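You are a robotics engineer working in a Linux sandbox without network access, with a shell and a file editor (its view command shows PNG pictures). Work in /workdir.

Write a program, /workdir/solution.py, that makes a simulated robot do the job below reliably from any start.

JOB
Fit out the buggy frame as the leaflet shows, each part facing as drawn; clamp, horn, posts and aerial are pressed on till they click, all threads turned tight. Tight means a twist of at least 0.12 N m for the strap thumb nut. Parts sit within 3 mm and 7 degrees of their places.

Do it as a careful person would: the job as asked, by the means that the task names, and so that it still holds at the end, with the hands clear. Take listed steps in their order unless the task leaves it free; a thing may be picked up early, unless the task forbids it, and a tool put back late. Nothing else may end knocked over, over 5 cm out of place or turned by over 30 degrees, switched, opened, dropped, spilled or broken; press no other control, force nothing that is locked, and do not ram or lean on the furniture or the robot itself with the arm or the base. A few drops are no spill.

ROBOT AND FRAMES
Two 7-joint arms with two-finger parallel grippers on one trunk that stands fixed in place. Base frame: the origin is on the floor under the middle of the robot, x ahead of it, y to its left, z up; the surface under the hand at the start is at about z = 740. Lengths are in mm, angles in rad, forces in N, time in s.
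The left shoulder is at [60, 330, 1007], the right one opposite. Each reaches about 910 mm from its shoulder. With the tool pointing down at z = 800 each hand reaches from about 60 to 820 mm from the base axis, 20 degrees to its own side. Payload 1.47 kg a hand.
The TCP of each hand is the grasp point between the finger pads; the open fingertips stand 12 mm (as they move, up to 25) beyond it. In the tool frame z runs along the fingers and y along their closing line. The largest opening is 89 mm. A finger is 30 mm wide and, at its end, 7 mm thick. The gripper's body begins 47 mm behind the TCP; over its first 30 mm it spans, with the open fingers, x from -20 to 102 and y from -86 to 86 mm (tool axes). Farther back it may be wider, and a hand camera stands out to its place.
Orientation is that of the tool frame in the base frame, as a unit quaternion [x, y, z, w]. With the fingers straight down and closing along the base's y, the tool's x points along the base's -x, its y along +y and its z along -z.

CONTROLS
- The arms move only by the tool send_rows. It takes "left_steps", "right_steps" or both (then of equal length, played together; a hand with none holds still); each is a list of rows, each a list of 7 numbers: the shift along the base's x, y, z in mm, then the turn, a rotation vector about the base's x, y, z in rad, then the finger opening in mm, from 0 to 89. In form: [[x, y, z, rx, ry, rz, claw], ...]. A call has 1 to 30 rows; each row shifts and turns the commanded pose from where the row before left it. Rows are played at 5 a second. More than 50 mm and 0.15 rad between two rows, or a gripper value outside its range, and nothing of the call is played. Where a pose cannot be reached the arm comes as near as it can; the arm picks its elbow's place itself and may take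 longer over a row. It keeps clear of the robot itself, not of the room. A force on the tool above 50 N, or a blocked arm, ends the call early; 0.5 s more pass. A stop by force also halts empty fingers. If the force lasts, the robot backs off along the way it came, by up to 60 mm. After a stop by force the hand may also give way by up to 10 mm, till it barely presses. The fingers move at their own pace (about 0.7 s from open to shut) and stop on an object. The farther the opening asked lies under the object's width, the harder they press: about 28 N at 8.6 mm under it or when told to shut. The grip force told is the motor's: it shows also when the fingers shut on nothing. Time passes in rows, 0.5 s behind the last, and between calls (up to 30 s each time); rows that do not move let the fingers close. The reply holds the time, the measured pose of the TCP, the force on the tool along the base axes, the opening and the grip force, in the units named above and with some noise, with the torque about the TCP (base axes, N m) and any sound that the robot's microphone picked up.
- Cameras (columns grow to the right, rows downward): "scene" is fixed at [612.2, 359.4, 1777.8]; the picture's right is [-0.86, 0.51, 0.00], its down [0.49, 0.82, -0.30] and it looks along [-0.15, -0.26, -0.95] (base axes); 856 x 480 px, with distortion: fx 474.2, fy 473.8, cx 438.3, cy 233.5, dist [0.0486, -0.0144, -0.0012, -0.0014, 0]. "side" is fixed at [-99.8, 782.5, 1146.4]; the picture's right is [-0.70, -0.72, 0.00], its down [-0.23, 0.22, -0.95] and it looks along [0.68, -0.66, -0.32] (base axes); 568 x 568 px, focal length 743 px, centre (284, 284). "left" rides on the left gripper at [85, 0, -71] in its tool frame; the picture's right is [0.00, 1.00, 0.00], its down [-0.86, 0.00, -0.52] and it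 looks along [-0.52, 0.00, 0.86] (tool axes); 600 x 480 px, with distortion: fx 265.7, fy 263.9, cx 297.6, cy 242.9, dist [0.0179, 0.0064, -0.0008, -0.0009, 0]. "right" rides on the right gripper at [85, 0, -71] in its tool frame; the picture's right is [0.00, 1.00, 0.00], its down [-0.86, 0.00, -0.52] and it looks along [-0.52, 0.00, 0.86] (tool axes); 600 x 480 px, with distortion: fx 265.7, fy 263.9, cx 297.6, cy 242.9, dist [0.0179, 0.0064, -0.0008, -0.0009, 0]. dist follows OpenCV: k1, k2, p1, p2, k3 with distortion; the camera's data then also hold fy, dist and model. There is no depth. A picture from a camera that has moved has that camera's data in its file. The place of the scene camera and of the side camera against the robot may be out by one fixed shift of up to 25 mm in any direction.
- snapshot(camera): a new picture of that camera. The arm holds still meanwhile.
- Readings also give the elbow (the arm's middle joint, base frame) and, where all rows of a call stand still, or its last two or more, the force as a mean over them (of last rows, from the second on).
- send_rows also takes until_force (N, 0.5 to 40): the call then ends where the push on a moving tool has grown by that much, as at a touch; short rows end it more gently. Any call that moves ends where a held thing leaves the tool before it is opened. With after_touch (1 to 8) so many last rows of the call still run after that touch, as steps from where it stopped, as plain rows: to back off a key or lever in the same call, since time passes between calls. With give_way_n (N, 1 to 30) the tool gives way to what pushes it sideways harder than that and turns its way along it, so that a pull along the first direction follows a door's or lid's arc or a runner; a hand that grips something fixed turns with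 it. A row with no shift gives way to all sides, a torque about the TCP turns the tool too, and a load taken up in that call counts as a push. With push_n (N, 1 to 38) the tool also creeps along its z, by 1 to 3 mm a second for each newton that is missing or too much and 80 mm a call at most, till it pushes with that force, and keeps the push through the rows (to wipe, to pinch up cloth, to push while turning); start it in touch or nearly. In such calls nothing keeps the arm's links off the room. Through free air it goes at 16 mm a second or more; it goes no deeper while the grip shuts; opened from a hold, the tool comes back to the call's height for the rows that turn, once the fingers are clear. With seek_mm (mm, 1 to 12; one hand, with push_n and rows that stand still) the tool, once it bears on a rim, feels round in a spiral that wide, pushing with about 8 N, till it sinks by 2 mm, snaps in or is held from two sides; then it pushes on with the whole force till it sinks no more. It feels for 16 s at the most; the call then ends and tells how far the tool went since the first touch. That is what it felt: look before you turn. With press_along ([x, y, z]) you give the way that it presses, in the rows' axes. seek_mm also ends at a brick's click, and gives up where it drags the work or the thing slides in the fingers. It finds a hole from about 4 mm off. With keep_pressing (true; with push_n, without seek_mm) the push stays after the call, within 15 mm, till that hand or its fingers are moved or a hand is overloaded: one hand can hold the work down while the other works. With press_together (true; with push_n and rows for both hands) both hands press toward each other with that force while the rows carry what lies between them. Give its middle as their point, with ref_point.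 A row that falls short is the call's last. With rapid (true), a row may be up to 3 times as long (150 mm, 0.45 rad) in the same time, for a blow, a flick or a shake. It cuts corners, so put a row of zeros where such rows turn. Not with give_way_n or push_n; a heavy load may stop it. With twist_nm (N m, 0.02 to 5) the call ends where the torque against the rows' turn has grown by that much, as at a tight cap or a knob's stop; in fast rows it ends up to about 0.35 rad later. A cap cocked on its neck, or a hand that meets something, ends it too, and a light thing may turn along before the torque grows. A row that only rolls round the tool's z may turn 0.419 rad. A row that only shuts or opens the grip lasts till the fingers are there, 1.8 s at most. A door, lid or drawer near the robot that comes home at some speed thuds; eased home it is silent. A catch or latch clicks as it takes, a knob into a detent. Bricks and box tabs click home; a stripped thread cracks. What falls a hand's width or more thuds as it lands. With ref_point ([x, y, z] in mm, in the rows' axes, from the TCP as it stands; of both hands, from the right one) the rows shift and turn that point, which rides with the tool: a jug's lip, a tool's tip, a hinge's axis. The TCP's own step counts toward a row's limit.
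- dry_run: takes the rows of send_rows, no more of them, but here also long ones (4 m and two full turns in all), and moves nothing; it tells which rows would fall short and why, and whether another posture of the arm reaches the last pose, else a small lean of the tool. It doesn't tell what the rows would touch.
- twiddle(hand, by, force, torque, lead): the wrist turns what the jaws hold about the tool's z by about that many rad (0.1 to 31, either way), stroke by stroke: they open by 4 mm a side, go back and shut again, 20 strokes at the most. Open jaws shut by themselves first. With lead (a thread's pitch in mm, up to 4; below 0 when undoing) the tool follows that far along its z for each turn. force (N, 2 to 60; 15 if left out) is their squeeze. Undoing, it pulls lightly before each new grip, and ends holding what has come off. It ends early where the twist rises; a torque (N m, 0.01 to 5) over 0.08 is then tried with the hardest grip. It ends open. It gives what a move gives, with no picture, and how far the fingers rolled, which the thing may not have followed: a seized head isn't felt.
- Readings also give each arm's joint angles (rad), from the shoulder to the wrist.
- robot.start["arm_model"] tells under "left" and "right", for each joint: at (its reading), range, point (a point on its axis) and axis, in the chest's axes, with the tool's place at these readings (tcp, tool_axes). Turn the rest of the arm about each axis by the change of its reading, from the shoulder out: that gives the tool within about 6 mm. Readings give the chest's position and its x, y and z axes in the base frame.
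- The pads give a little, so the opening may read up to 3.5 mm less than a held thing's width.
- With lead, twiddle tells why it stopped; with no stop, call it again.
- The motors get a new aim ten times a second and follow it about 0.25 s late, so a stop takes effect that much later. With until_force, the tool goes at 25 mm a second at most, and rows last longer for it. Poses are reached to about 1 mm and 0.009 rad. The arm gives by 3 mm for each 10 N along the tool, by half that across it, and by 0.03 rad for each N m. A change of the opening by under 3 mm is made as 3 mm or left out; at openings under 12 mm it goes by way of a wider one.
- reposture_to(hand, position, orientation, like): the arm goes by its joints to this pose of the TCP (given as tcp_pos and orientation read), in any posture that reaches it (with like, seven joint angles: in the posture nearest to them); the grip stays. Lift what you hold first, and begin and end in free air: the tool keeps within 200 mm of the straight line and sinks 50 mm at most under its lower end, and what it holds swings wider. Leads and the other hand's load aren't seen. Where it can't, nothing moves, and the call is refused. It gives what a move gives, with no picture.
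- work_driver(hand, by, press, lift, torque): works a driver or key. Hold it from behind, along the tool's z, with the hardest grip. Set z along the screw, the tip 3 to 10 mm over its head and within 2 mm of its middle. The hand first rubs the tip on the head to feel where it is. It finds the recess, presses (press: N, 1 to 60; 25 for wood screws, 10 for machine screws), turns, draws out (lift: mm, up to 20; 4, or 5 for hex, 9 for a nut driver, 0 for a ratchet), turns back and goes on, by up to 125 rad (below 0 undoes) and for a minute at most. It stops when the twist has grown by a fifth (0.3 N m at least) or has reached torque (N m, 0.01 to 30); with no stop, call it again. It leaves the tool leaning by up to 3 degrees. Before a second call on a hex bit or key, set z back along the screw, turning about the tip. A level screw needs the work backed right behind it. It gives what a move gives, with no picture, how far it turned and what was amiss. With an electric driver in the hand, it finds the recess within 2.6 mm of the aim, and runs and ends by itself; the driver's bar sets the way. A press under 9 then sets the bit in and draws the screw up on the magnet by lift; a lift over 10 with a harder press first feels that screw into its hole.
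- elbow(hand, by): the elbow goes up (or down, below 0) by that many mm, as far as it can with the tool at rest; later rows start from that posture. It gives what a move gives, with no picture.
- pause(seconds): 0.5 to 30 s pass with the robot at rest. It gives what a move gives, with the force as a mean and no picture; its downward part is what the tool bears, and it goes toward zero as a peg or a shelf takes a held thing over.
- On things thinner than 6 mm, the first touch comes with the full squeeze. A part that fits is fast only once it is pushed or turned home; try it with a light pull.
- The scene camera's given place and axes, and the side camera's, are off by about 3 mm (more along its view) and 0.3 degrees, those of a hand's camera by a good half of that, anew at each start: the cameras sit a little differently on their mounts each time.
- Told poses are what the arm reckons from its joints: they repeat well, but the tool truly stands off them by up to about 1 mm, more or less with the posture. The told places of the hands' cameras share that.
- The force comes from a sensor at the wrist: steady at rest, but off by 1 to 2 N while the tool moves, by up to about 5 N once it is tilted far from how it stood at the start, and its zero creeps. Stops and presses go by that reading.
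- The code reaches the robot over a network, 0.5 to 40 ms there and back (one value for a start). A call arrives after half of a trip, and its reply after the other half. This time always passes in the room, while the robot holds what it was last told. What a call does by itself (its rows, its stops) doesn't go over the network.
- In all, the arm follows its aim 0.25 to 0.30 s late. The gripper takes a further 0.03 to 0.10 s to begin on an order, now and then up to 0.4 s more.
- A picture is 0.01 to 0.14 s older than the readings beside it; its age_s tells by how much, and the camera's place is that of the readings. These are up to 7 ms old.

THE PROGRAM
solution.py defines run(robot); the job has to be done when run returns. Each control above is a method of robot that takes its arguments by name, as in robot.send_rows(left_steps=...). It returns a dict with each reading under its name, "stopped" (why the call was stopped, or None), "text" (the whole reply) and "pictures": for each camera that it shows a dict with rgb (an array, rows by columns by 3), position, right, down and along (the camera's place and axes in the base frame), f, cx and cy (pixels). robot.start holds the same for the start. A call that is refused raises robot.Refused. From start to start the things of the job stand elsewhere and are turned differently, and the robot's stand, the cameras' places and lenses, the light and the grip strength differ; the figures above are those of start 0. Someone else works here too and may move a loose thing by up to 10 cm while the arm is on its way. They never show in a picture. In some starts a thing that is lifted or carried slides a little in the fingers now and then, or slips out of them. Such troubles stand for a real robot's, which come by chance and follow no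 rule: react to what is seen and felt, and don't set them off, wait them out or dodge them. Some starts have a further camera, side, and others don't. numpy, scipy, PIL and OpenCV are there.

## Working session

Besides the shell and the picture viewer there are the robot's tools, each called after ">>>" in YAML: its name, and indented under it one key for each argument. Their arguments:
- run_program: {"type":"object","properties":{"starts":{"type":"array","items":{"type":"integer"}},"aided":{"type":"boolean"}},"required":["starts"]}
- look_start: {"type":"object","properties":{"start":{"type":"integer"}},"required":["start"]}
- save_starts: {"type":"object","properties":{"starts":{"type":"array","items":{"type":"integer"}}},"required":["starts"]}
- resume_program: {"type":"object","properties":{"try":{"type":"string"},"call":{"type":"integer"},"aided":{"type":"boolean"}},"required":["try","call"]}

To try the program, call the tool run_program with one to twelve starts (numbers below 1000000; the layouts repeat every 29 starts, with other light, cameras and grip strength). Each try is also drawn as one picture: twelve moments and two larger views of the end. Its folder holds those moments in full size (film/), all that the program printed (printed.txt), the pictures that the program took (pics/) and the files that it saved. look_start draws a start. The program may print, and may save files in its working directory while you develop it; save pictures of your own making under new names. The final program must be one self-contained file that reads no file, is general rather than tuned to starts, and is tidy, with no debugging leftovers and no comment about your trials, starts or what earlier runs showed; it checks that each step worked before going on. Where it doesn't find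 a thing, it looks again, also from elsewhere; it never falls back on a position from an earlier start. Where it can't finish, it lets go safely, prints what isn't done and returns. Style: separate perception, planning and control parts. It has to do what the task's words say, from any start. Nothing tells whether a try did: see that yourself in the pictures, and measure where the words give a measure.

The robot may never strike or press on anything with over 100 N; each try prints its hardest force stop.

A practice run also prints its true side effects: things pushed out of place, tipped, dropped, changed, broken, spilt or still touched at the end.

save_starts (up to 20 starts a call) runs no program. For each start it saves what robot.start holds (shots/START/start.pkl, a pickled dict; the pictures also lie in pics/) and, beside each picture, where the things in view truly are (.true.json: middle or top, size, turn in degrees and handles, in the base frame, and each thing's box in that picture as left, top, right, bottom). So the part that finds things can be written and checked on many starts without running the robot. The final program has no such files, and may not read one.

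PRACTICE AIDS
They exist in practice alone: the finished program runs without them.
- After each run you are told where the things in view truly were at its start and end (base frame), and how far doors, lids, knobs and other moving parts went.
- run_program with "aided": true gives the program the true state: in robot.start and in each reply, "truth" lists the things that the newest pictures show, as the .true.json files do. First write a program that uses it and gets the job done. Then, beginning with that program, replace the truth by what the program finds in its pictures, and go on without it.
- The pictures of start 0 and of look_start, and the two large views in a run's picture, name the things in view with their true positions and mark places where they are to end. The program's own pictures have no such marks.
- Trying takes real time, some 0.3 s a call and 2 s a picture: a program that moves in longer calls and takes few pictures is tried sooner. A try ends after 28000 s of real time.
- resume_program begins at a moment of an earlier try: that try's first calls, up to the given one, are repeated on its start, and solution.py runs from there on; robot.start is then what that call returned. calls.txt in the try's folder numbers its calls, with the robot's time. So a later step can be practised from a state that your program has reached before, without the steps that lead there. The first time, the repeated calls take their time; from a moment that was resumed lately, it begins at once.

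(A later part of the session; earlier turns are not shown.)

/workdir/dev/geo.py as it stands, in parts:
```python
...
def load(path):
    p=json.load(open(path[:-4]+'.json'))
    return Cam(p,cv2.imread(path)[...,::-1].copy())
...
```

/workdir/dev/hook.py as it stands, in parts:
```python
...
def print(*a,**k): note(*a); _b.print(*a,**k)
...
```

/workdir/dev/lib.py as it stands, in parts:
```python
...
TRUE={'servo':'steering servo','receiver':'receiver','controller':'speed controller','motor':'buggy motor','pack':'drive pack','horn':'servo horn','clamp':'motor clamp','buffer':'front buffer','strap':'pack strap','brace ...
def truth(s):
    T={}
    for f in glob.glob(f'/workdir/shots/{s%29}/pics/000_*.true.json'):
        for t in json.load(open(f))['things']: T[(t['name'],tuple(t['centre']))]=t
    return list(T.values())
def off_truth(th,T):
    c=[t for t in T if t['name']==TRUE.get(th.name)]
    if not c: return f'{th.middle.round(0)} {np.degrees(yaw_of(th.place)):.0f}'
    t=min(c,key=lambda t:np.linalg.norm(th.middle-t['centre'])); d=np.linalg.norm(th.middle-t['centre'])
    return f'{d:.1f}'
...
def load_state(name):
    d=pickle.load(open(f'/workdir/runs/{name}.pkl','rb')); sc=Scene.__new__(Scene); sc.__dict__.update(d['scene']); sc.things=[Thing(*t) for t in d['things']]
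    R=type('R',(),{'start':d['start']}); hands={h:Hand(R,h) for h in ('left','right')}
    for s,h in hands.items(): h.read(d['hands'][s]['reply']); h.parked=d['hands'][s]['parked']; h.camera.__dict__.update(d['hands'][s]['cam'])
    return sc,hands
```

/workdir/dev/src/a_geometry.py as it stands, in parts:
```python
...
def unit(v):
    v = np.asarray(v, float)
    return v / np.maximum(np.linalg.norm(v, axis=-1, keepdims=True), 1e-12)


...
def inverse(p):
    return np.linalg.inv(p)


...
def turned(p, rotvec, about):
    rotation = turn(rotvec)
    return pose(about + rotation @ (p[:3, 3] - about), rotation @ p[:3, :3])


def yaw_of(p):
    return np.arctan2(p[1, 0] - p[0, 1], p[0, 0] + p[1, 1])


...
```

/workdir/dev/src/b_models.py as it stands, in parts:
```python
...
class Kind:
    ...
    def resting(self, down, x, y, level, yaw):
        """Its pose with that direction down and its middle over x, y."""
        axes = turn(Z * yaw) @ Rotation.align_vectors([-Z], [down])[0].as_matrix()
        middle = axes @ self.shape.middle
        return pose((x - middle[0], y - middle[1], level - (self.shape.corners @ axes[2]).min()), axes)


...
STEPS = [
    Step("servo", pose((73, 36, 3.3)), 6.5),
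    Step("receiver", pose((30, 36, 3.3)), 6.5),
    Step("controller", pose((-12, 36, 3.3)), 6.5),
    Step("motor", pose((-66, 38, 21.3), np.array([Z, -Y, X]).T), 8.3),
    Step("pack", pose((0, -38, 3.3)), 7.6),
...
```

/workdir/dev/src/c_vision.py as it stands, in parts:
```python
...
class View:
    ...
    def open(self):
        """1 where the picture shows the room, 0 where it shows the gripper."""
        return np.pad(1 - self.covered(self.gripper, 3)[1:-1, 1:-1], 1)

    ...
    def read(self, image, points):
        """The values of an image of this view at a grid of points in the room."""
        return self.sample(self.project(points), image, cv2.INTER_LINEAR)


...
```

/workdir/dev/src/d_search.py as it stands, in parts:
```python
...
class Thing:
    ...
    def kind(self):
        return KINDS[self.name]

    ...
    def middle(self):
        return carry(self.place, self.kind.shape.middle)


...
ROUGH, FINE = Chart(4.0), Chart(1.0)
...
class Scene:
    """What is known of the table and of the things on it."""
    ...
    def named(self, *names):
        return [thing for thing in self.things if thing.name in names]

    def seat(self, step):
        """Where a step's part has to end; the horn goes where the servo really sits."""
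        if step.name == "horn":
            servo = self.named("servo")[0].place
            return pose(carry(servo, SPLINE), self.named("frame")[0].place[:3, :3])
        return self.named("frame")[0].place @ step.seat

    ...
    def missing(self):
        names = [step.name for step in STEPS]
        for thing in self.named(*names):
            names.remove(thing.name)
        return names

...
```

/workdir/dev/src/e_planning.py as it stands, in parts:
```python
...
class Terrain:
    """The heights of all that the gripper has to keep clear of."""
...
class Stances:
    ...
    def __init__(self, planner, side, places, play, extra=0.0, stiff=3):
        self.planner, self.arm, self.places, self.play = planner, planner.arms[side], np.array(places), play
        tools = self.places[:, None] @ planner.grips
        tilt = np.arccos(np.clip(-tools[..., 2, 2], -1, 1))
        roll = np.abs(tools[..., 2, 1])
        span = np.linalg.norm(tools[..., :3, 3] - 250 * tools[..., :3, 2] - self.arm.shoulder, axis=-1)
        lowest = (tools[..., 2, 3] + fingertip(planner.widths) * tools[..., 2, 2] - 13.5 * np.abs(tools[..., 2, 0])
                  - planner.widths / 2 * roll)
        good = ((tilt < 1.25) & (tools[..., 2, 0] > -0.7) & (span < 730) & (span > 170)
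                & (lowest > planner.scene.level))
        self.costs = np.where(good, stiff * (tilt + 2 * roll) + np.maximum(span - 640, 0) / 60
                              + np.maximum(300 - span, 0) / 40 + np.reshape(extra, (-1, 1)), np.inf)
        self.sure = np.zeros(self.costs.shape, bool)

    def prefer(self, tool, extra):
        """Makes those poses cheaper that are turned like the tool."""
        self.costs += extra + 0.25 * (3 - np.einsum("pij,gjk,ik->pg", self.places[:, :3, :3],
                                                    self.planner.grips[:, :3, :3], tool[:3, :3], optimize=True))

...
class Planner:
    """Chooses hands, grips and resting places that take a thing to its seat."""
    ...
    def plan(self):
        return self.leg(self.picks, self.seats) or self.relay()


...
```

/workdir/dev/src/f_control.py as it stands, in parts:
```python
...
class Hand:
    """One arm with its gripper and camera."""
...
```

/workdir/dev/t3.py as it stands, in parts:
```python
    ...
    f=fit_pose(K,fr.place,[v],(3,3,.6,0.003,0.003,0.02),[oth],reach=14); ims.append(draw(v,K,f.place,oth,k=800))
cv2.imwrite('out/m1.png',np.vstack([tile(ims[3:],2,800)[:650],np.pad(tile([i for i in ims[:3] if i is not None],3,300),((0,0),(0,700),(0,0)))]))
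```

>>> run_program:
  starts: [42,43,44,74,75,48,52,54,55,56]
  aided: true

```text
start 42: the program ran to its end; ended at 87 s after 32 calls; force stops 0; side effects: none; picture: runs/025_start42/film.png
truly, at the start (base frame, mm): buggy motor middle [647.0, 205.0, 758.0], turned -169.0 degrees; speed controller middle [503.0, 236.0, 751.0], turned -35.0 degrees; receiver middle [383.0, 260.0, 749.0], turned 10.0 degrees; steering servo middle [301.0, -244.0, 762.0], turned 137.0 degrees; drive pack middle [338.0, 162.0, 751.0], turned -8.0 degrees; pack strap middle [410.0, -89.0, 749.0], turned -90.0 degrees; front buffer middle [404.0, 339.0, 749.0], turned -95.0 degrees; buffer brace middle [328.0, 3.0, 748.0], turned 127.0 degrees; short red damper stay middle [602.0, -263.0, 767.0], turned -87.0 degrees; tall blue damper stay middle [605.0, -319.0, 774.0], turned -87.0 degrees; motor clamp middle [533.0, 317.0, 748.0], turned -18.0 degrees; strap thumb nut middle [361.0, -175.0, 746.0], turned 138.0 degrees; body post middle [490.0, -267.0, 778.0], turned -87.0 degrees; strap thumb nut middle [682.0, -310.0, 746.0], turned -85.0 degrees; body post middle [493.0, -327.0, 778.0], turned -87.0 degrees; servo horn middle [290.0, -176.0, 746.0], turned 168.0 degrees
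truly, at the end (base frame, mm): buggy motor middle [647.0, 205.0, 758.0], turned -169.0 degrees; speed controller middle [503.0, 236.0, 751.0], turned -35.0 degrees; receiver middle [383.0, 260.0, 749.0], turned 10.0 degrees; steering servo middle [301.0, -244.0, 762.0], turned 137.0 degrees; drive pack middle [338.0, 162.0, 751.0], turned -8.0 degrees; pack strap middle [410.0, -89.0, 749.0], turned -90.0 degrees; front buffer middle [404.0, 339.0, 749.0], turned -95.0 degrees; buffer brace middle [328.0, 3.0, 748.0], turned 127.0 degrees; short red damper stay middle [602.0, -263.0, 767.0], turned -87.0 degrees; tall blue damper stay middle [605.0, -319.0, 774.0], turned -87.0 degrees; motor clamp middle [533.0, 317.0, 748.0], turned -18.0 degrees; strap thumb nut middle [361.0, -175.0, 746.0], turned 138.0 degrees; body post middle [490.0, -267.0, 778.0], turned -87.0 degrees; strap thumb nut middle [682.0, -310.0, 746.0], turned -85.0 degrees; body post middle [493.0, -327.0, 778.0], turned -87.0 degrees; servo horn middle [290.0, -176.0, 746.0], turned 168.0 degrees

start 43: the program ran to its end; ended at 85 s after 31 calls; force stops 0; side effects: none; picture: runs/025_start43/film.png
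truly, at the start (base frame, mm): buggy motor middle [370.0, 343.0, 758.0], turned 178.0 degrees; speed controller middle [354.0, 289.0, 751.0], turned -6.0 degrees; receiver middle [242.0, 59.0, 749.0], turned -63.0 degrees; steering servo middle [318.0, -202.0, 762.0], turned 16.0 degrees; drive pack middle [287.0, 204.0, 751.0], turned 21.0 degrees; pack strap middle [243.0, -165.0, 749.0], turned -96.0 degrees; front buffer middle [439.0, 209.0, 749.0], turned -97.0 degrees; buffer brace middle [296.0, -18.0, 748.0], turned -78.0 degrees; short red damper stay middle [551.0, -250.0, 767.0], turned -91.0 degrees; tall blue damper stay middle [550.0, -306.0, 774.0], turned -91.0 degrees; motor clamp middle [320.0, 87.0, 748.0], turned -70.0 degrees; strap thumb nut middle [272.0, -307.0, 746.0], turned -9.0 degrees; body post middle [439.0, -247.0, 778.0], turned -91.0 degrees; strap thumb nut middle [303.0, -359.0, 746.0], turned 59.0 degrees; body post middle [438.0, -307.0, 778.0], turned -91.0 degrees; servo horn middle [711.0, -239.0, 746.0], turned -132.0 degrees
truly, at the end (base frame, mm): buggy motor middle [370.0, 343.0, 758.0], turned 178.0 degrees; speed controller middle [354.0, 289.0, 751.0], turned -6.0 degrees; receiver middle [242.0, 59.0, 749.0], turned -63.0 degrees; steering servo middle [318.0, -202.0, 762.0], turned 16.0 degrees; drive pack middle [287.0, 204.0, 751.0], turned 21.0 degrees; pack strap middle [243.0, -165.0, 749.0], turned -96.0 degrees; front buffer middle [439.0, 209.0, 749.0], turned -97.0 degrees; buffer brace middle [296.0, -18.0, 748.0], turned -78.0 degrees; short red damper stay middle [551.0, -250.0, 767.0], turned -91.0 degrees; tall blue damper stay middle [550.0, -306.0, 774.0], turned -91.0 degrees; motor clamp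 middle [320.0, 87.0, 748.0], turned -70.0 degrees; strap thumb nut middle [272.0, -307.0, 746.0], turned -9.0 degrees; body post middle [439.0, -247.0, 778.0], turned -91.0 degrees; strap thumb nut middle [303.0, -359.0, 746.0], turned 59.0 degrees; body post middle [438.0, -307.0, 778.0], turned -91.0 degrees; servo horn middle [711.0, -239.0, 746.0], turned -132.0 degrees

start 44: the program ran to its end; ended at 91 s after 33 calls; force stops 0; side effects: none; picture: runs/025_start44/film.png
truly, at the start (base frame, mm): buggy motor middle [698.0, 374.0, 758.0], turned 129.0 degrees; speed controller middle [417.0, 447.0, 751.0], turned 40.0 degrees; receiver middle [323.0, 364.0, 749.0], turned -173.0 degrees; steering servo middle [334.0, -27.0, 762.0], turned -158.0 degrees; drive pack middle [362.0, 190.0, 751.0], turned -90.0 degrees; pack strap middle [303.0, 168.0, 749.0], turned -81.0 degrees; front buffer middle [469.0, 323.0, 749.0], turned -110.0 degrees; buffer brace middle [300.0, 47.0, 748.0], turned -85.0 degrees; short red damper stay middle [606.0, -138.0, 767.0], turned -89.0 degrees; tall blue damper stay middle [608.0, -194.0, 774.0], turned -89.0 degrees; motor clamp middle [411.0, 229.0, 748.0], turned 180.0 degrees; strap thumb nut middle [307.0, -177.0, 746.0], turned -140.0 degrees; body post middle [494.0, -139.0, 778.0], turned -89.0 degrees; strap thumb nut middle [394.0, -74.0, 746.0], turned -20.0 degrees; body post middle [496.0, -199.0, 778.0], turned -89.0 degrees; servo horn middle [763.0, -254.0, 746.0], turned -63.0 degrees
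truly, at the end (base frame, mm): buggy motor middle [698.0, 374.0, 758.0], turned 129.0 degrees; speed controller middle [417.0, 447.0, 751.0], turned 40.0 degrees; receiver middle [323.0, 364.0, 749.0], turned -173.0 degrees; steering servo middle [334.0, -27.0, 762.0], turned -158.0 degrees; drive pack middle [362.0, 190.0, 751.0], turned -90.0 degrees; pack strap middle [303.0, 168.0, 749.0], turned -81.0 degrees; front buffer middle [469.0, 323.0, 749.0], turned -110.0 degrees; buffer brace middle [300.0, 47.0, 748.0], turned -85.0 degrees; short red damper stay middle [606.0, -138.0, 767.0], turned -89.0 degrees; tall blue damper stay middle [608.0, -194.0, 774.0], turned -89.0 degrees; motor clamp middle [411.0, 229.0, 748.0], turned 180.0 degrees; strap thumb nut middle [307.0, -177.0, 746.0], turned -140.0 degrees; body post middle [494.0, -139.0, 778.0], turned -89.0 degrees; strap thumb nut middle [394.0, -74.0, 746.0], turned -20.0 degrees; body post middle [496.0, -199.0, 778.0], turned -89.0 degrees; servo horn middle [763.0, -254.0, 746.0], turned -63.0 degrees

start 74: the program ran to its end; ended at 91 s after 32 calls; force stops 0; side effects: none; picture: runs/025_start74/film.png
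truly, at the start (base frame, mm): buggy motor middle [435.0, 236.0, 758.0], turned 138.0 degrees; speed controller middle [398.0, -17.0, 751.0], turned 79.0 degrees; receiver middle [321.0, -26.0, 749.0], turned -26.0 degrees; steering servo middle [309.0, -302.0, 762.0], turned 73.0 degrees; drive pack middle [340.0, 71.0, 751.0], turned 20.0 degrees; pack strap middle [397.0, -142.0, 749.0], turned -97.0 degrees; front buffer middle [508.0, 157.0, 749.0], turned -86.0 degrees; buffer brace middle [333.0, -152.0, 748.0], turned -171.0 degrees; short red damper stay middle [607.0, -291.0, 767.0], turned -84.0 degrees; tall blue damper stay middle [613.0, -347.0, 774.0], turned -84.0 degrees; motor clamp middle [795.0, 235.0, 748.0], turned -101.0 degrees; strap thumb nut middle [357.0, -258.0, 746.0], turned 98.0 degrees; body post middle [496.0, -300.0, 778.0], turned -84.0 degrees; strap thumb nut middle [296.0, -77.0, 746.0], turned 85.0 degrees; body post middle [502.0, -360.0, 778.0], turned -84.0 degrees; servo horn middle [351.0, -295.0, 746.0], turned 118.0 degrees
truly, at the end (base frame, mm): buggy motor middle [435.0, 236.0, 758.0], turned 138.0 degrees; speed controller middle [398.0, -17.0, 751.0], turned 79.0 degrees; receiver middle [321.0, -26.0, 749.0], turned -26.0 degrees; steering servo middle [309.0, -302.0, 762.0], turned 73.0 degrees; drive pack middle [340.0, 71.0, 751.0], turned 20.0 degrees; pack strap middle [397.0, -142.0, 749.0], turned -97.0 degrees; front buffer middle [508.0, 157.0, 749.0], turned -86.0 degrees; buffer brace middle [333.0, -152.0, 748.0], turned -171.0 degrees; short red damper stay middle [607.0, -291.0, 767.0], turned -84.0 degrees; tall blue damper stay middle [613.0, -347.0, 774.0], turned -84.0 degrees; motor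 clamp middle [795.0, 235.0, 748.0], turned -101.0 degrees; strap thumb nut middle [357.0, -258.0, 746.0], turned 98.0 degrees; body post middle [496.0, -300.0, 778.0], turned -84.0 degrees; strap thumb nut middle [296.0, -77.0, 746.0], turned 85.0 degrees; body post middle [502.0, -360.0, 778.0], turned -84.0 degrees; servo horn middle [351.0, -295.0, 746.0], turned 118.0 degrees

start 75: the program ran to its end; ended at 79 s after 30 calls; force stops 0; side effects: none; picture: runs/025_start75/film.png
truly, at the start (base frame, mm): buggy motor middle [808.0, 160.0, 758.0], turned -176.0 degrees; speed controller middle [383.0, 208.0, 751.0], turned 85.0 degrees; receiver middle [293.0, 67.0, 749.0], turned 124.0 degrees; steering servo middle [713.0, -451.0, 762.0], turned 4.0 degrees; drive pack middle [373.0, 3.0, 751.0], turned -88.0 degrees; pack strap middle [398.0, -191.0, 749.0], turned -92.0 degrees; front buffer middle [537.0, 109.0, 749.0], turned -94.0 degrees; buffer brace middle [339.0, -170.0, 748.0], turned 179.0 degrees; short red damper stay middle [600.0, -353.0, 767.0], turned -90.0 degrees; tall blue damper stay middle [600.0, -409.0, 774.0], turned -90.0 degrees; motor clamp middle [495.0, 212.0, 748.0], turned 51.0 degrees; strap thumb nut middle [549.0, -460.0, 746.0], turned 78.0 degrees; body post middle [488.0, -351.0, 778.0], turned -90.0 degrees; strap thumb nut middle [299.0, -83.0, 746.0], turned 60.0 degrees; body post middle [488.0, -411.0, 778.0], turned -90.0 degrees; servo horn middle [395.0, -314.0, 746.0], turned -7.0 degrees
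truly, at the end (base frame, mm): buggy motor middle [808.0, 160.0, 758.0], turned -176.0 degrees; speed controller middle [383.0, 208.0, 751.0], turned 85.0 degrees; receiver middle [293.0, 67.0, 749.0], turned 124.0 degrees; steering servo middle [713.0, -451.0, 762.0], turned 4.0 degrees; drive pack middle [373.0, 3.0, 751.0], turned -88.0 degrees; pack strap middle [398.0, -191.0, 749.0], turned -92.0 degrees; front buffer middle [537.0, 109.0, 749.0], turned -94.0 degrees; buffer brace middle [339.0, -170.0, 748.0], turned 179.0 degrees; short red damper stay middle [600.0, -353.0, 767.0], turned -90.0 degrees; tall blue damper stay middle [600.0, -409.0, 774.0], turned -90.0 degrees; motor clamp middle [495.0, 212.0, 748.0], turned 51.0 degrees; strap thumb nut middle [549.0, -460.0, 746.0], turned 78.0 degrees; body post middle [488.0, -351.0, 778.0], turned -90.0 degrees; strap thumb nut middle [299.0, -83.0, 746.0], turned 60.0 degrees; body post middle [488.0, -411.0, 778.0], turned -90.0 degrees; servo horn middle [395.0, -314.0, 746.0], turned -7.0 degrees

start 48: the program ran to its end; ended at 85 s after 31 calls; force stops 0; side effects: none; picture: runs/025_start48/film.png
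truly, at the start (base frame, mm): buggy motor middle [628.0, 249.0, 758.0], turned -56.0 degrees; speed controller middle [385.0, 281.0, 751.0], turned 125.0 degrees; receiver middle [244.0, -3.0, 749.0], turned -154.0 degrees; steering servo middle [292.0, -213.0, 762.0], turned -88.0 degrees; drive pack middle [306.0, 101.0, 751.0], turned -135.0 degrees; pack strap middle [331.0, -86.0, 749.0], turned -86.0 degrees; front buffer middle [455.0, 220.0, 749.0], turned -175.0 degrees; buffer brace middle [286.0, -115.0, 748.0], turned -1.0 degrees; short red damper stay middle [550.0, -303.0, 767.0], turned -90.0 degrees; tall blue damper stay middle [550.0, -359.0, 774.0], turned -90.0 degrees; motor clamp middle [273.0, 221.0, 748.0], turned -109.0 degrees; strap thumb nut middle [293.0, -300.0, 746.0], turned 72.0 degrees; body post middle [438.0, -301.0, 778.0], turned -90.0 degrees; strap thumb nut middle [512.0, -401.0, 746.0], turned 173.0 degrees; body post middle [438.0, -361.0, 778.0], turned -90.0 degrees; servo horn middle [634.0, -317.0, 746.0], turned 96.0 degrees
truly, at the end (base frame, mm): buggy motor middle [628.0, 249.0, 758.0], turned -56.0 degrees; speed controller middle [385.0, 281.0, 751.0], turned 125.0 degrees; receiver middle [244.0, -3.0, 749.0], turned -154.0 degrees; steering servo middle [292.0, -213.0, 762.0], turned -88.0 degrees; drive pack middle [306.0, 101.0, 751.0], turned -135.0 degrees; pack strap middle [331.0, -86.0, 749.0], turned -86.0 degrees; front buffer middle [455.0, 220.0, 749.0], turned -175.0 degrees; buffer brace middle [286.0, -115.0, 748.0], turned -1.0 degrees; short red damper stay middle [550.0, -303.0, 767.0], turned -90.0 degrees; tall blue damper stay middle [550.0, -359.0, 774.0], turned -90.0 degrees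; motor clamp middle [273.0, 221.0, 748.0], turned -109.0 degrees; strap thumb nut middle [293.0, -300.0, 746.0], turned 72.0 degrees; body post middle [438.0, -301.0, 778.0], turned -90.0 degrees; strap thumb nut middle [512.0, -401.0, 746.0], turned 173.0 degrees; body post middle [438.0, -361.0, 778.0], turned -90.0 degrees; servo horn middle [634.0, -317.0, 746.0], turned 96.0 degrees

start 52: the program ran to its end; ended at 86 s after 32 calls; force stops 0; side effects: none; picture: runs/025_start52/film.png
truly, at the start (base frame, mm): buggy motor middle [489.0, 420.0, 758.0], turned -23.0 degrees; speed controller middle [794.0, 336.0, 751.0], turned 50.0 degrees; receiver middle [380.0, 392.0, 749.0], turned -179.0 degrees; steering servo middle [366.0, -222.0, 762.0], turned 18.0 degrees; drive pack middle [402.0, 132.0, 751.0], turned -89.0 degrees; pack strap middle [444.0, -65.0, 749.0], turned -87.0 degrees; front buffer middle [479.0, 262.0, 749.0], turned 107.0 degrees; buffer brace middle [342.0, 195.0, 748.0], turned 171.0 degrees; short red damper stay middle [650.0, -203.0, 767.0], turned -90.0 degrees; tall blue damper stay middle [650.0, -259.0, 774.0], turned -90.0 degrees; motor clamp middle [567.0, 339.0, 748.0], turned 103.0 degrees; strap thumb nut middle [350.0, -13.0, 746.0], turned -108.0 degrees; body post middle [538.0, -201.0, 778.0], turned -90.0 degrees; strap thumb nut middle [401.0, -168.0, 746.0], turned -111.0 degrees; body post middle [538.0, -261.0, 778.0], turned -90.0 degrees; servo horn middle [784.0, -263.0, 746.0], turned -143.0 degrees
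truly, at the end (base frame, mm): buggy motor middle [489.0, 420.0, 758.0], turned -23.0 degrees; speed controller middle [794.0, 336.0, 751.0], turned 50.0 degrees; receiver middle [380.0, 392.0, 749.0], turned -179.0 degrees; steering servo middle [366.0, -222.0, 762.0], turned 18.0 degrees; drive pack middle [402.0, 132.0, 751.0], turned -89.0 degrees; pack strap middle [444.0, -65.0, 749.0], turned -87.0 degrees; front buffer middle [479.0, 262.0, 749.0], turned 107.0 degrees; buffer brace middle [342.0, 195.0, 748.0], turned 171.0 degrees; short red damper stay middle [650.0, -203.0, 767.0], turned -90.0 degrees; tall blue damper stay middle [650.0, -259.0, 774.0], turned -90.0 degrees; motor clamp middle [567.0, 339.0, 748.0], turned 103.0 degrees; strap thumb nut middle [350.0, -13.0, 746.0], turned -108.0 degrees; body post middle [538.0, -201.0, 778.0], turned -90.0 degrees; strap thumb nut middle [401.0, -168.0, 746.0], turned -111.0 degrees; body post middle [538.0, -261.0, 778.0], turned -90.0 degrees; servo horn middle [784.0, -263.0, 746.0], turned -143.0 degrees

start 54: the program ran to its end; ended at 84 s after 31 calls; force stops 0; side effects: none; picture: runs/025_start54/film.png
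truly, at the start (base frame, mm): buggy motor middle [452.0, 221.0, 758.0], turned -175.0 degrees; speed controller middle [339.0, 148.0, 751.0], turned 112.0 degrees; receiver middle [485.0, 279.0, 749.0], turned -46.0 degrees; steering servo middle [257.0, -160.0, 762.0], turned -175.0 degrees; drive pack middle [280.0, 32.0, 751.0], turned 106.0 degrees; pack strap middle [320.0, -167.0, 749.0], turned -81.0 degrees; front buffer middle [442.0, 159.0, 749.0], turned -91.0 degrees; buffer brace middle [319.0, -439.0, 748.0], turned 36.0 degrees; short red damper stay middle [550.0, -293.0, 767.0], turned -91.0 degrees; tall blue damper stay middle [549.0, -349.0, 774.0], turned -91.0 degrees; motor clamp middle [408.0, 302.0, 748.0], turned -153.0 degrees; strap thumb nut middle [303.0, -342.0, 746.0], turned -167.0 degrees; body post middle [438.0, -290.0, 778.0], turned -91.0 degrees; strap thumb nut middle [265.0, -296.0, 746.0], turned -83.0 degrees; body post middle [437.0, -350.0, 778.0], turned -91.0 degrees; servo horn middle [633.0, -260.0, 746.0], turned 38.0 degrees
truly, at the end (base frame, mm): buggy motor middle [452.0, 221.0, 758.0], turned -175.0 degrees; speed controller middle [339.0, 148.0, 751.0], turned 112.0 degrees; receiver middle [485.0, 279.0, 749.0], turned -46.0 degrees; steering servo middle [257.0, -160.0, 762.0], turned -175.0 degrees; drive pack middle [280.0, 32.0, 751.0], turned 106.0 degrees; pack strap middle [320.0, -167.0, 749.0], turned -81.0 degrees; front buffer middle [442.0, 159.0, 749.0], turned -91.0 degrees; buffer brace middle [319.0, -439.0, 748.0], turned 36.0 degrees; short red damper stay middle [550.0, -293.0, 767.0], turned -91.0 degrees; tall blue damper stay middle [549.0, -349.0, 774.0], turned -91.0 degrees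; motor clamp middle [408.0, 302.0, 748.0], turned -153.0 degrees; strap thumb nut middle [303.0, -342.0, 746.0], turned -167.0 degrees; body post middle [438.0, -290.0, 778.0], turned -91.0 degrees; strap thumb nut middle [265.0, -296.0, 746.0], turned -83.0 degrees; body post middle [437.0, -350.0, 778.0], turned -91.0 degrees; servo horn middle [633.0, -260.0, 746.0], turned 38.0 degrees

start 55: the program ran to its end; ended at 87 s after 33 calls; force stops 0; side effects: none; picture: runs/025_start55/film.png
truly, at the start (base frame, mm): buggy motor middle [562.0, 347.0, 762.0], turned 92.0 degrees; speed controller middle [377.0, 332.0, 751.0], turned -130.0 degrees; receiver middle [657.0, 203.0, 749.0], turned -89.0 degrees; steering servo middle [276.0, -122.0, 762.0], turned -115.0 degrees; drive pack middle [278.0, 1.0, 751.0], turned 90.0 degrees; pack strap middle [342.0, -92.0, 749.0], turned -84.0 degrees; front buffer middle [406.0, 223.0, 749.0], turned -94.0 degrees; buffer brace middle [286.0, 164.0, 748.0], turned 28.0 degrees; short red damper stay middle [554.0, -256.0, 767.0], turned -87.0 degrees; tall blue damper stay middle [557.0, -312.0, 774.0], turned -87.0 degrees; motor clamp middle [459.0, 314.0, 748.0], turned -147.0 degrees; strap thumb nut middle [291.0, -222.0, 746.0], turned 13.0 degrees; body post middle [442.0, -259.0, 778.0], turned -87.0 degrees; strap thumb nut middle [604.0, -96.0, 746.0], turned -106.0 degrees; body post middle [445.0, -319.0, 778.0], turned -87.0 degrees; servo horn middle [296.0, -323.0, 746.0], turned -54.0 degrees
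truly, at the end (base frame, mm): buggy motor middle [562.0, 347.0, 762.0], turned 92.0 degrees; speed controller middle [377.0, 332.0, 751.0], turned -130.0 degrees; receiver middle [657.0, 203.0, 749.0], turned -89.0 degrees; steering servo middle [276.0, -122.0, 762.0], turned -115.0 degrees; drive pack middle [278.0, 1.0, 751.0], turned 90.0 degrees; pack strap middle [342.0, -92.0, 749.0], turned -84.0 degrees; front buffer middle [406.0, 223.0, 749.0], turned -94.0 degrees; buffer brace middle [286.0, 164.0, 748.0], turned 28.0 degrees; short red damper stay middle [554.0, -256.0, 767.0], turned -87.0 degrees; tall blue damper stay middle [557.0, -312.0, 774.0], turned -87.0 degrees; motor clamp middle [459.0, 314.0, 748.0], turned -147.0 degrees; strap thumb nut middle [291.0, -222.0, 746.0], turned 13.0 degrees; body post middle [442.0, -259.0, 778.0], turned -87.0 degrees; strap thumb nut middle [604.0, -96.0, 746.0], turned -106.0 degrees; body post middle [445.0, -319.0, 778.0], turned -87.0 degrees; servo horn middle [296.0, -323.0, 746.0], turned -54.0 degrees

start 56: the program ran to its end; ended at 82 s after 30 calls; force stops 0; side effects: none; picture: runs/025_start56/film.png
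truly, at the start (base frame, mm): buggy motor middle [509.0, 262.0, 758.0], turned -143.0 degrees; speed controller middle [676.0, 202.0, 751.0], turned -21.0 degrees; receiver middle [387.0, 131.0, 749.0], turned -148.0 degrees; steering servo middle [269.0, -390.0, 762.0], turned 33.0 degrees; drive pack middle [294.0, 11.0, 751.0], turned 131.0 degrees; pack strap middle [328.0, -196.0, 749.0], turned -78.0 degrees; front buffer middle [550.0, 112.0, 749.0], turned -91.0 degrees; buffer brace middle [256.0, -271.0, 748.0], turned 178.0 degrees; short red damper stay middle [564.0, -364.0, 767.0], turned -93.0 degrees; tall blue damper stay middle [561.0, -420.0, 774.0], turned -93.0 degrees; motor clamp middle [298.0, 166.0, 748.0], turned -49.0 degrees; strap thumb nut middle [324.0, -453.0, 746.0], turned 140.0 degrees; body post middle [452.0, -357.0, 778.0], turned -93.0 degrees; strap thumb nut middle [641.0, -326.0, 746.0], turned -97.0 degrees; body post middle [449.0, -416.0, 778.0], turned -93.0 degrees; servo horn middle [322.0, -370.0, 746.0], turned -142.0 degrees
truly, at the end (base frame, mm): buggy motor middle [509.0, 262.0, 758.0], turned -143.0 degrees; speed controller middle [676.0, 202.0, 751.0], turned -21.0 degrees; receiver middle [387.0, 131.0, 749.0], turned -148.0 degrees; steering servo middle [269.0, -390.0, 762.0], turned 33.0 degrees; drive pack middle [294.0, 11.0, 751.0], turned 131.0 degrees; pack strap middle [328.0, -196.0, 749.0], turned -78.0 degrees; front buffer middle [550.0, 112.0, 749.0], turned -91.0 degrees; buffer brace middle [256.0, -271.0, 748.0], turned 178.0 degrees; short red damper stay middle [564.0, -364.0, 767.0], turned -93.0 degrees; tall blue damper stay middle [561.0, -420.0, 774.0], turned -93.0 degrees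; motor clamp middle [298.0, 166.0, 748.0], turned -49.0 degrees; strap thumb nut middle [324.0, -453.0, 746.0], turned 140.0 degrees; body post middle [452.0, -357.0, 778.0], turned -93.0 degrees; strap thumb nut middle [641.0, -326.0, 746.0], turned -97.0 degrees; body post middle [449.0, -416.0, 778.0], turned -93.0 degrees; servo horn middle [322.0, -370.0, 746.0], turned -142.0 degrees
```

```bash
cd /workdir; sort -k2 -n out/monitor2.txt | tail -1 | cut -c1-150; cat > dev/t_all.py <<'E'
from lib import *
STATE={}
for f in sorted(glob.glob('/workdir/runs/02[3-5]_start*/stateS.pkl')):
    STATE[int(f.split('start')[1].split('/')[0])%29]=f[len('/workdir/runs/'):-4]
def load_layout(s):
    if s in STATE: return load_state(STATE[s])
    d=pickle.load(open(f'out/scene{s%29}.pkl','rb')); sc=Scene.__new__(Scene); sc.__dict__.update(d); sc.things=[Thing(*t) for t in d['things']]
    st=pickle.load(open(f'shots/{s%29}/start.pkl','rb'))
    R=type('R',(),{'start':st})
    return sc,{h:Hand(R,h) for h in ('left','right')}
if __name__=='__main__':
  for s in range(29):
    sc,h=load_layout(s); T=truth(s); f=sc.named('frame')[0]
    print(s,f.place[:2,3].round(),round(np.degrees(yaw_of(f.place))),'missing',sc.missing(),[n for n in ('rack','cradle') if not sc.named(n)],'|'.join(f'{t.name} {t.score:.2f} {off_truth(t,T)}' for t in sc.things if t.score<0.55 or (t.name in TRUE and float(off_truth(t,T))>5)))
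E
python3 dev/t_all.py
```

```text
22:06:37 2571 18.6 271228 python3.13;18.6 272452 python3.13;18.3 265580 python3.13;
0 [579. 106.] -90 missing [] [] 
1 [580.  55.] -90 missing [] [] 
2 [579. -93.] -90 missing [] [] 
3 [530. 106.] -90 missing [] [] 
4 [580.   5.] -90 missing [] [] motor 0.62 6.7
5 [580.   6.] -90 missing [] [] tall stay 0.51 1.1
6 [631.  56.] -90 missing ['motor'] [] 
7 [679. 104.] -90 missing [] [] tall stay 0.77 5.8
8 [630. -94.] -90 missing [] [] 
9 [580.   5.] -90 missing ['nut'] [] 
10 [630.  55.] -90 missing [] [] 
11 [630. -95.] -90 missing [] [] motor 0.53 5.2
12 [480. -46.] -90 missing [] [] 
13 [530.   6.] -90 missing [] [] 
14 [479.   5.] -90 missing [] [] tall stay 0.52 2.0|controller 0.53 1.9
15 [528. 104.] -90 missing [] [] 
16 [531. -44.] -90 missing [] [] 
17 [530. -95.] -90 missing [] [] 
18 [630.   5.] -90 missing [] [] 
19 [480. -46.] -90 missing [] [] controller 0.54 1.8
20 [580.   7.] -90 missing [] [] 
21 [629.   6.] -90 missing [] [] 
22 [481. -94.] -90 missing [] [] 
23 [580.  55.] -90 missing [] [] 
24 [680.   5.] -90 missing [] [] 
25 [480. -45.] -90 missing [] [] 
26 [480.   5.] -90 missing [] [] tall stay 0.49 1.4
27 [481. -95.] -90 missing [] [] 
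28 [480.   7.] -90 missing ['servo'] [] 
```

```bash
cd /workdir; cat > dev/t_plan.py <<'E'
from t_all import *
def desc(l):
    t=lambda p:int(round(np.degrees(np.arccos(np.clip(-(p@l.grip)[2,2],-1,1)))))
    return f"{l.side[0]}{l.width:.0f}:{t(l.source)}/{t(l.target)}({l.cost:.0f})"
if __name__=='__main__':
  for s in [int(a) for a in sys.argv[2:]]:
    sc,arms=load_layout(s); out=[]; T0=time.time()
    for step in STEPS:
        th=[t for t in sc.named(step.name) if not t.seated]
        if not th:
            out.append(step.name+' MISSING'); sc.things.append(Thing(step.name,sc.seat(step),1,True)); continue
        th=min(th,key=lambda t:np.linalg.norm(t.middle-sc.seat(step)[:3,3])); txt=step.name+' '; t0=time.time()
        for k in range(4):
            l=Planner(arms,sc,th,step).plan()
            if not l: txt+='NONE'; break
            txt+=desc(l)
            if l.last: break
            th.place=l.target
            down=-th.place[2,:3]; d=max(th.kind.rests,key=lambda r:unit(r)@down)
            th.place=th.kind.resting(d,*th.middle[:2],740,0); th.place=turned(th.place,Z*yaw_of(l.target@inverse(th.place)),th.middle)
        th.place=sc.seat(step); th.seated=True
        dt=time.time()-t0
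        if os.environ.get("V"): print(txt,round(dt,1),flush=True)
        if k or dt>4 or not l or l.cost>7: out.append(txt+(f' {dt:.0f}s' if dt>4 else ''))
    print(s,round(time.time()-T0),' | '.join(out),flush=True)
E
export OMP_NUM_THREADS=1 OPENBLAS_NUM_THREADS=1; python3 dev/t_plan.py x $(seq 0 2 28) > out/p0.txt 2>&1 & python3 dev/t_plan.py x $(seq 1 2 27) > out/p1.txt 2>&1; wait; sort -n out/p0.txt out/p1.txt
```

```text
Still running in the background as job /tmp/bash_jobs.1000/ab5c24ab3c48 (pid 4556).
```

```bash
cd /workdir; sleep 120; sort -n out/p0.txt out/p1.txt
```

```text
Still running in the background as job /tmp/bash_jobs.1000/bb7950957860 (pid 4730).
```

```bash
cd /workdir; sort -n out/p0.txt out/p1.txt; free -m; ps -eo pcpu,rss,etime,cmd --sort=-pcpu | head -5
```

```text
0 4 horn l32:0/67(11)l14:0/0(1) | clamp l60:40/50(10) | nut r22:10/10(4)l22:0/0(1) | tall stay r5:20/20(7)
1 4 horn r32:0/67(10)r14:0/0(1) | clamp r60:40/50(10) | nut r22:10/10(4)r22:0/0(2)
2 2 motor l36:25/20(9) | horn r32:0/67(11)r14:0/0(1) | clamp r60:40/50(10)
3 3 horn r32:0/0(5)l32:60/30(13) | clamp l60:40/50(10) | nut l22:0/0(3)l22:0/0(1) | nut r22:10/10(4)l22:0/0(1)
4 3 horn r32:0/67(12)r14:0/0(1) | clamp l60:20/70(8)l60:0/0(-0) | nut r22:10/10(5)r22:0/0(1)
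5 3 horn r32:40/40(10)r32:60/30(11) | clamp l60:50/40(11)
6 2 motor MISSING | horn r32:0/67(11)r14:0/0(2) | clamp l60:20/70(8)l60:0/0(0)
7 3 horn NONE | clamp l60:60/30(9) | tall stay r5:10/10(1)l5:0/0(0)
8 2 receiver NONE | horn r32:60/30(12) | clamp l60:0/0(2)l60:50/40(11)
9 1476 horn r14:1/1(5)r32:60/30(11) | clamp l60:60/30(10) | nut MISSING | post r7:0/0(-0) 1474s
11 7 receiver l30:20/20(7) | horn r32:60/30(12) | clamp l60:10/10(5)l60:50/40(11) | buffer l41:0/0(2)r41:0/0(2)r41:0/0(2)r41:0/0(2) 5s
13 2 horn l32:0/67(12)r14:0/0(1) | clamp l60:40/50(10)
15 2 horn NONE | clamp r60:50/40(7)l60:0/0(1)
17 3 horn r32:10/10(6)r32:60/30(12) | clamp l60:40/50(10)
19 10 horn r14:1/1(5)r32:60/30(11) | clamp l60:50/40(10) | buffer r41:0/0(2)r41:0/0(2)r41:0/0(2)r41:0/0(2) 7s | nut r22:0/0(3)r22:0/0(1)
21 3 horn r14:1/1(6)r32:60/30(11) | clamp l60:60/30(10) | nut r22:10/10(5)r22:0/0(2)
23 3 horn r14:9/9(8)r32:60/30(11) | clamp l60:60/30(10)
25 3 horn r32:0/67(11)r14:0/0(1) | clamp r60:60/30(9) | nut l22:0/0(3)r22:0/0(1)
27 3 horn r32:30/30(9)r32:60/30(11) | clamp r60:60/30(9) | nut r22:0/0(3)r22:0/0(1)
               total        used        free      shared  buff/cache   available
Mem:            3984         345        3663          13         193        3638
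Swap:              0           0           0
%CPU   RSS     ELAPSED CMD
 4.9     0    07:20:14 [kswapd0]
 0.2 13716    07:20:14 /process_api --firecracker-init --addr 0.0.0.0:2024 --max-ws-buffer-size 32768 --block-local-connections --log-vsock-port 5002 --control-vsock-port 5001 --listen-vsock-port 2024 --tcp-readiness-only --auth-required
 0.2     0       33:37 [kworker/0:2-virtio_vsock]
```

```bash
cd /workdir; cat /tmp/bash_jobs.1000/ab5c24ab3c48/stderr | tail -3; export OMP_NUM_THREADS=1 OPENBLAS_NUM_THREADS=1; ulimit -v 1800000; V=1 timeout 100 python3 dev/t_plan.py x 10 2>&1 | tail -25
```

```text
servo r20:0/0(1) 0.4
receiver l30:0/0(3) 0.2
controller l32:0/0(2) 0.2
motor l36:0/0(3) 0.1
pack r46:0/0(2) 0.3
horn r32:20/20(8)r32:60/30(11) 1.0
clamp l60:50/40(11) 0.1
buffer l41:50/50(10) 0.2
strap r7:0/0(2) 0.1
brace r7:0/0(2) 0.1
nut r22:0/0(2) 0.1
nut r22:0/0(3) 0.1
tall stay r5:20/20(4) 0.1
short stay r5:0/0(0) 0.1
post r7:0/0(-0) 0.2
post r7:0/0(-0) 0.1
aerial r3:20/20(5) 0.2
10 4 horn r32:20/20(8)r32:60/30(11) | clamp l60:50/40(11) | buffer l41:50/50(10)
```

```bash
cd /workdir; tail -3 out/p0.txt | cut -c1-200; export OMP_NUM_THREADS=1 OPENBLAS_NUM_THREADS=1; ulimit -v 1800000; timeout 200 python3 dev/t_plan.py x 8 10 12 14 16 18 20 22 24 26 28 2>&1 | tail -25
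```

```text
4 3 horn r32:0/67(12)r14:0/0(1) | clamp l60:20/70(8)l60:0/0(-0) | nut r22:10/10(5)r22:0/0(1)
6 2 motor MISSING | horn r32:0/67(11)r14:0/0(2) | clamp l60:20/70(8)l60:0/0(0)
8 2 receiver NONE | horn r32:60/30(12) | clamp l60:0/0(2)l60:50/40(11)
8 3 receiver NONE | horn r32:60/30(12) | clamp l60:0/0(2)l60:50/40(11)
10 2 horn r32:20/20(8)r32:60/30(11) | clamp l60:50/40(11) | buffer l41:50/50(10)
12 3 horn l32:0/67(12)r14:0/0(1) | clamp r60:0/0(1)l60:50/40(11) | nut l22:10/10(5)r22:0/0(1)
Traceback (most recent call last):
  File "/workdir/dev/t_plan.py", line 14, in <module>
    l=Planner(arms,sc,th,step).plan()
      ~~~~~~~^^^^^^^^^^^^^^^^^
  File "/workdir/dev/src/e_planning.py", line 224, in __init__
    self.terrain = Terrain(scene, thing)
                   ~~~~~~~^^^^^^^^^^^^^^
  File "/workdir/dev/src/e_planning.py", line 140, in __init__
    self.near, self.wide = (cv2.dilate(self.heights, np.ones((size, size))) for size in (3, 17))
    ^^^^^^^^^^^^^^^^^^^^
  File "/workdir/dev/src/e_planning.py", line 140, in <genexpr>
    self.near, self.wide = (cv2.dilate(self.heights, np.ones((size, size))) for size in (3, 17))
                            ~~~~~~~~~~^^^^^^^^^^^^^^^^^^^^^^^^^^^^^^^^^^^^^
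cv2.error: OpenCV(4.12.0) /io/opencv/modules/core/src/alloc.cpp:73: error: (-4:Insufficient memory) Failed to allocate 4968000 bytes in function 'OutOfMemoryError'
```

```bash
cd /workdir; python3 - <<'E'
p='dev/src/e_planning.py'; s=open(p).read()
s=s.replace('''        self.planner, self.arm, self.places, self.play = planner, planner.arms[side], np.array(places), play
''','''        self.arm, self.places, self.play = planner.arms[side], np.array(places), play
        self.terrain, self.grips, self.widths = planner.terrain, planner.grips, planner.widths
''').replace("self.planner.","self.")
open(p,'w').write(s)
E
cat > dev/t_map.py <<'E'
from t_all import *
ims=[]
for s in [int(a) for a in sys.argv[2:]]:
    sc,h=load_layout(s); T=Terrain(sc)
    unk=cv2.resize(sc.unknown,FINE.size[::-1],interpolation=cv2.INTER_NEAREST); bare=cv2.resize(sc.bare*50+sc.top*30,FINE.size[::-1],interpolation=cv2.INTER_NEAREST)
    im=np.dstack([np.clip((unk-740)*1.+80*(unk>740),0,255),bare,np.clip((T.known-740)*3+100*(T.known>740),0,255)]).astype(np.uint8)[::-1,::-1]
    im=cv2.resize(im[:,100:-100],None,fx=0.55,fy=0.55,interpolation=cv2.INTER_AREA); cv2.putText(im,str(s),(5,20),0,0.7,(255,255,255),2); ims.append(im)
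while len(ims)%2: ims.append(ims[0]*0)
cv2.imwrite('out/m1.png',np.vstack([np.hstack(ims[i:i+2]) for i in range(0,len(ims),2)]))
E
export OMP_NUM_THREADS=1 OPENBLAS_NUM_THREADS=1; ulimit -v 1800000; python3 dev/t_map.py x 7 15 8 11 19 24;  timeout 200 python3 dev/t_plan.py x 14 16 18 20 22 24 26 28 2>&1 | tail -25
```

```text
14 4 horn r32:0/67(11)r14:0/0(1) | clamp r60:40/50(10) | nut r22:10/10(4)r22:0/0(1)
16 3 horn r32:0/0(5)r32:60/30(11) | clamp NONE
18 3 motor l36:33/30(9) | horn NONE | clamp l60:0/0(2)l60:50/40(11) | nut r22:10/10(4)r22:0/0(1)
20 2 controller l32:20/20(8) | horn r32:0/67(11)r14:0/0(1) | clamp l60:50/40(11)
22 2 horn r32:60/30(12) | clamp l60:60/30(9) | nut r22:0/0(3)r22:0/0(1)
24 3 motor l36:30/30(4)l36:0/0(2) | horn r32:60/30(12) | clamp l60:60/30(9) | buffer l41:0/0(1)r41:0/0(2) | nut NONE
26 2 horn l32:0/67(13)r14:0/0(2) | clamp r60:50/40(8)r60:0/0(-0)
28 2 servo MISSING | horn r32:0/67(11)l14:0/0(1) | clamp r60:40/50(10)
```

View /workdir/out/m1.png

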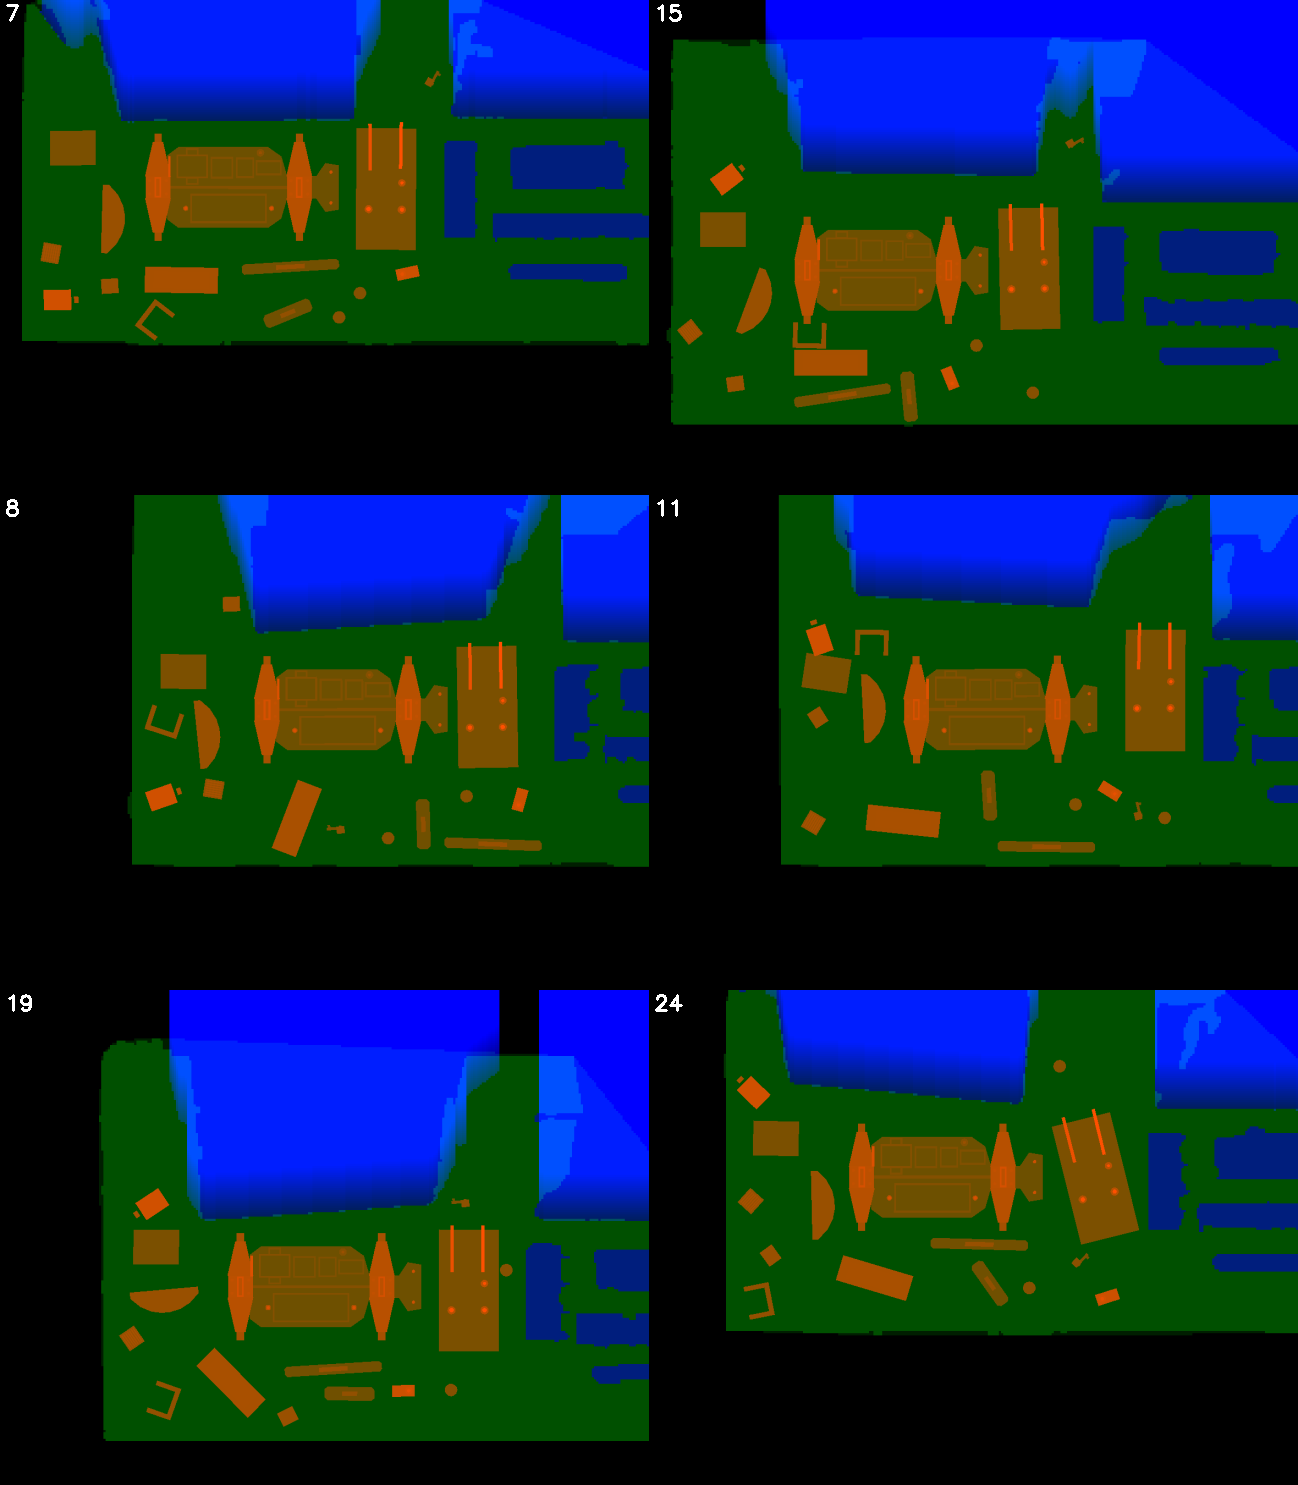

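```bash
cd /workdir; ls shots/7/pics shots/15/pics; ls runs/012_start7/pics | head -20; python3 - <<'E'
import cv2,numpy as np,glob
ims=[cv2.imread(f'shots/{s}/pics/000_scene.png') for s in (7,15,24,18)]
cv2.imwrite('out/m1.png',np.vstack([np.hstack(ims[:2]),np.hstack(ims[2:])]))
E
```

```text
shots/15/pics:
000_left.json
000_left.png
000_left.true.json
000_right.json
000_right.png
000_right.true.json
000_scene.json
000_scene.png
000_scene.true.json
000_side.json
000_side.png
000_side.true.json

shots/7/pics:
000_left.json
000_left.png
000_left.true.json
000_right.json
000_right.png
000_right.true.json
000_scene.json
000_scene.png
000_scene.true.json
000_side.json
000_side.png
000_side.true.json
000_left.json
000_left.png
000_right.json
000_right.png
000_scene.json
000_scene.png
000_side.json
000_side.png
003_left.json
003_left.png
006_left.json
006_left.png
008_left.json
008_left.png
010_left.json
010_left.png
013_left.json
013_left.png
015_left.json
015_left.png
```

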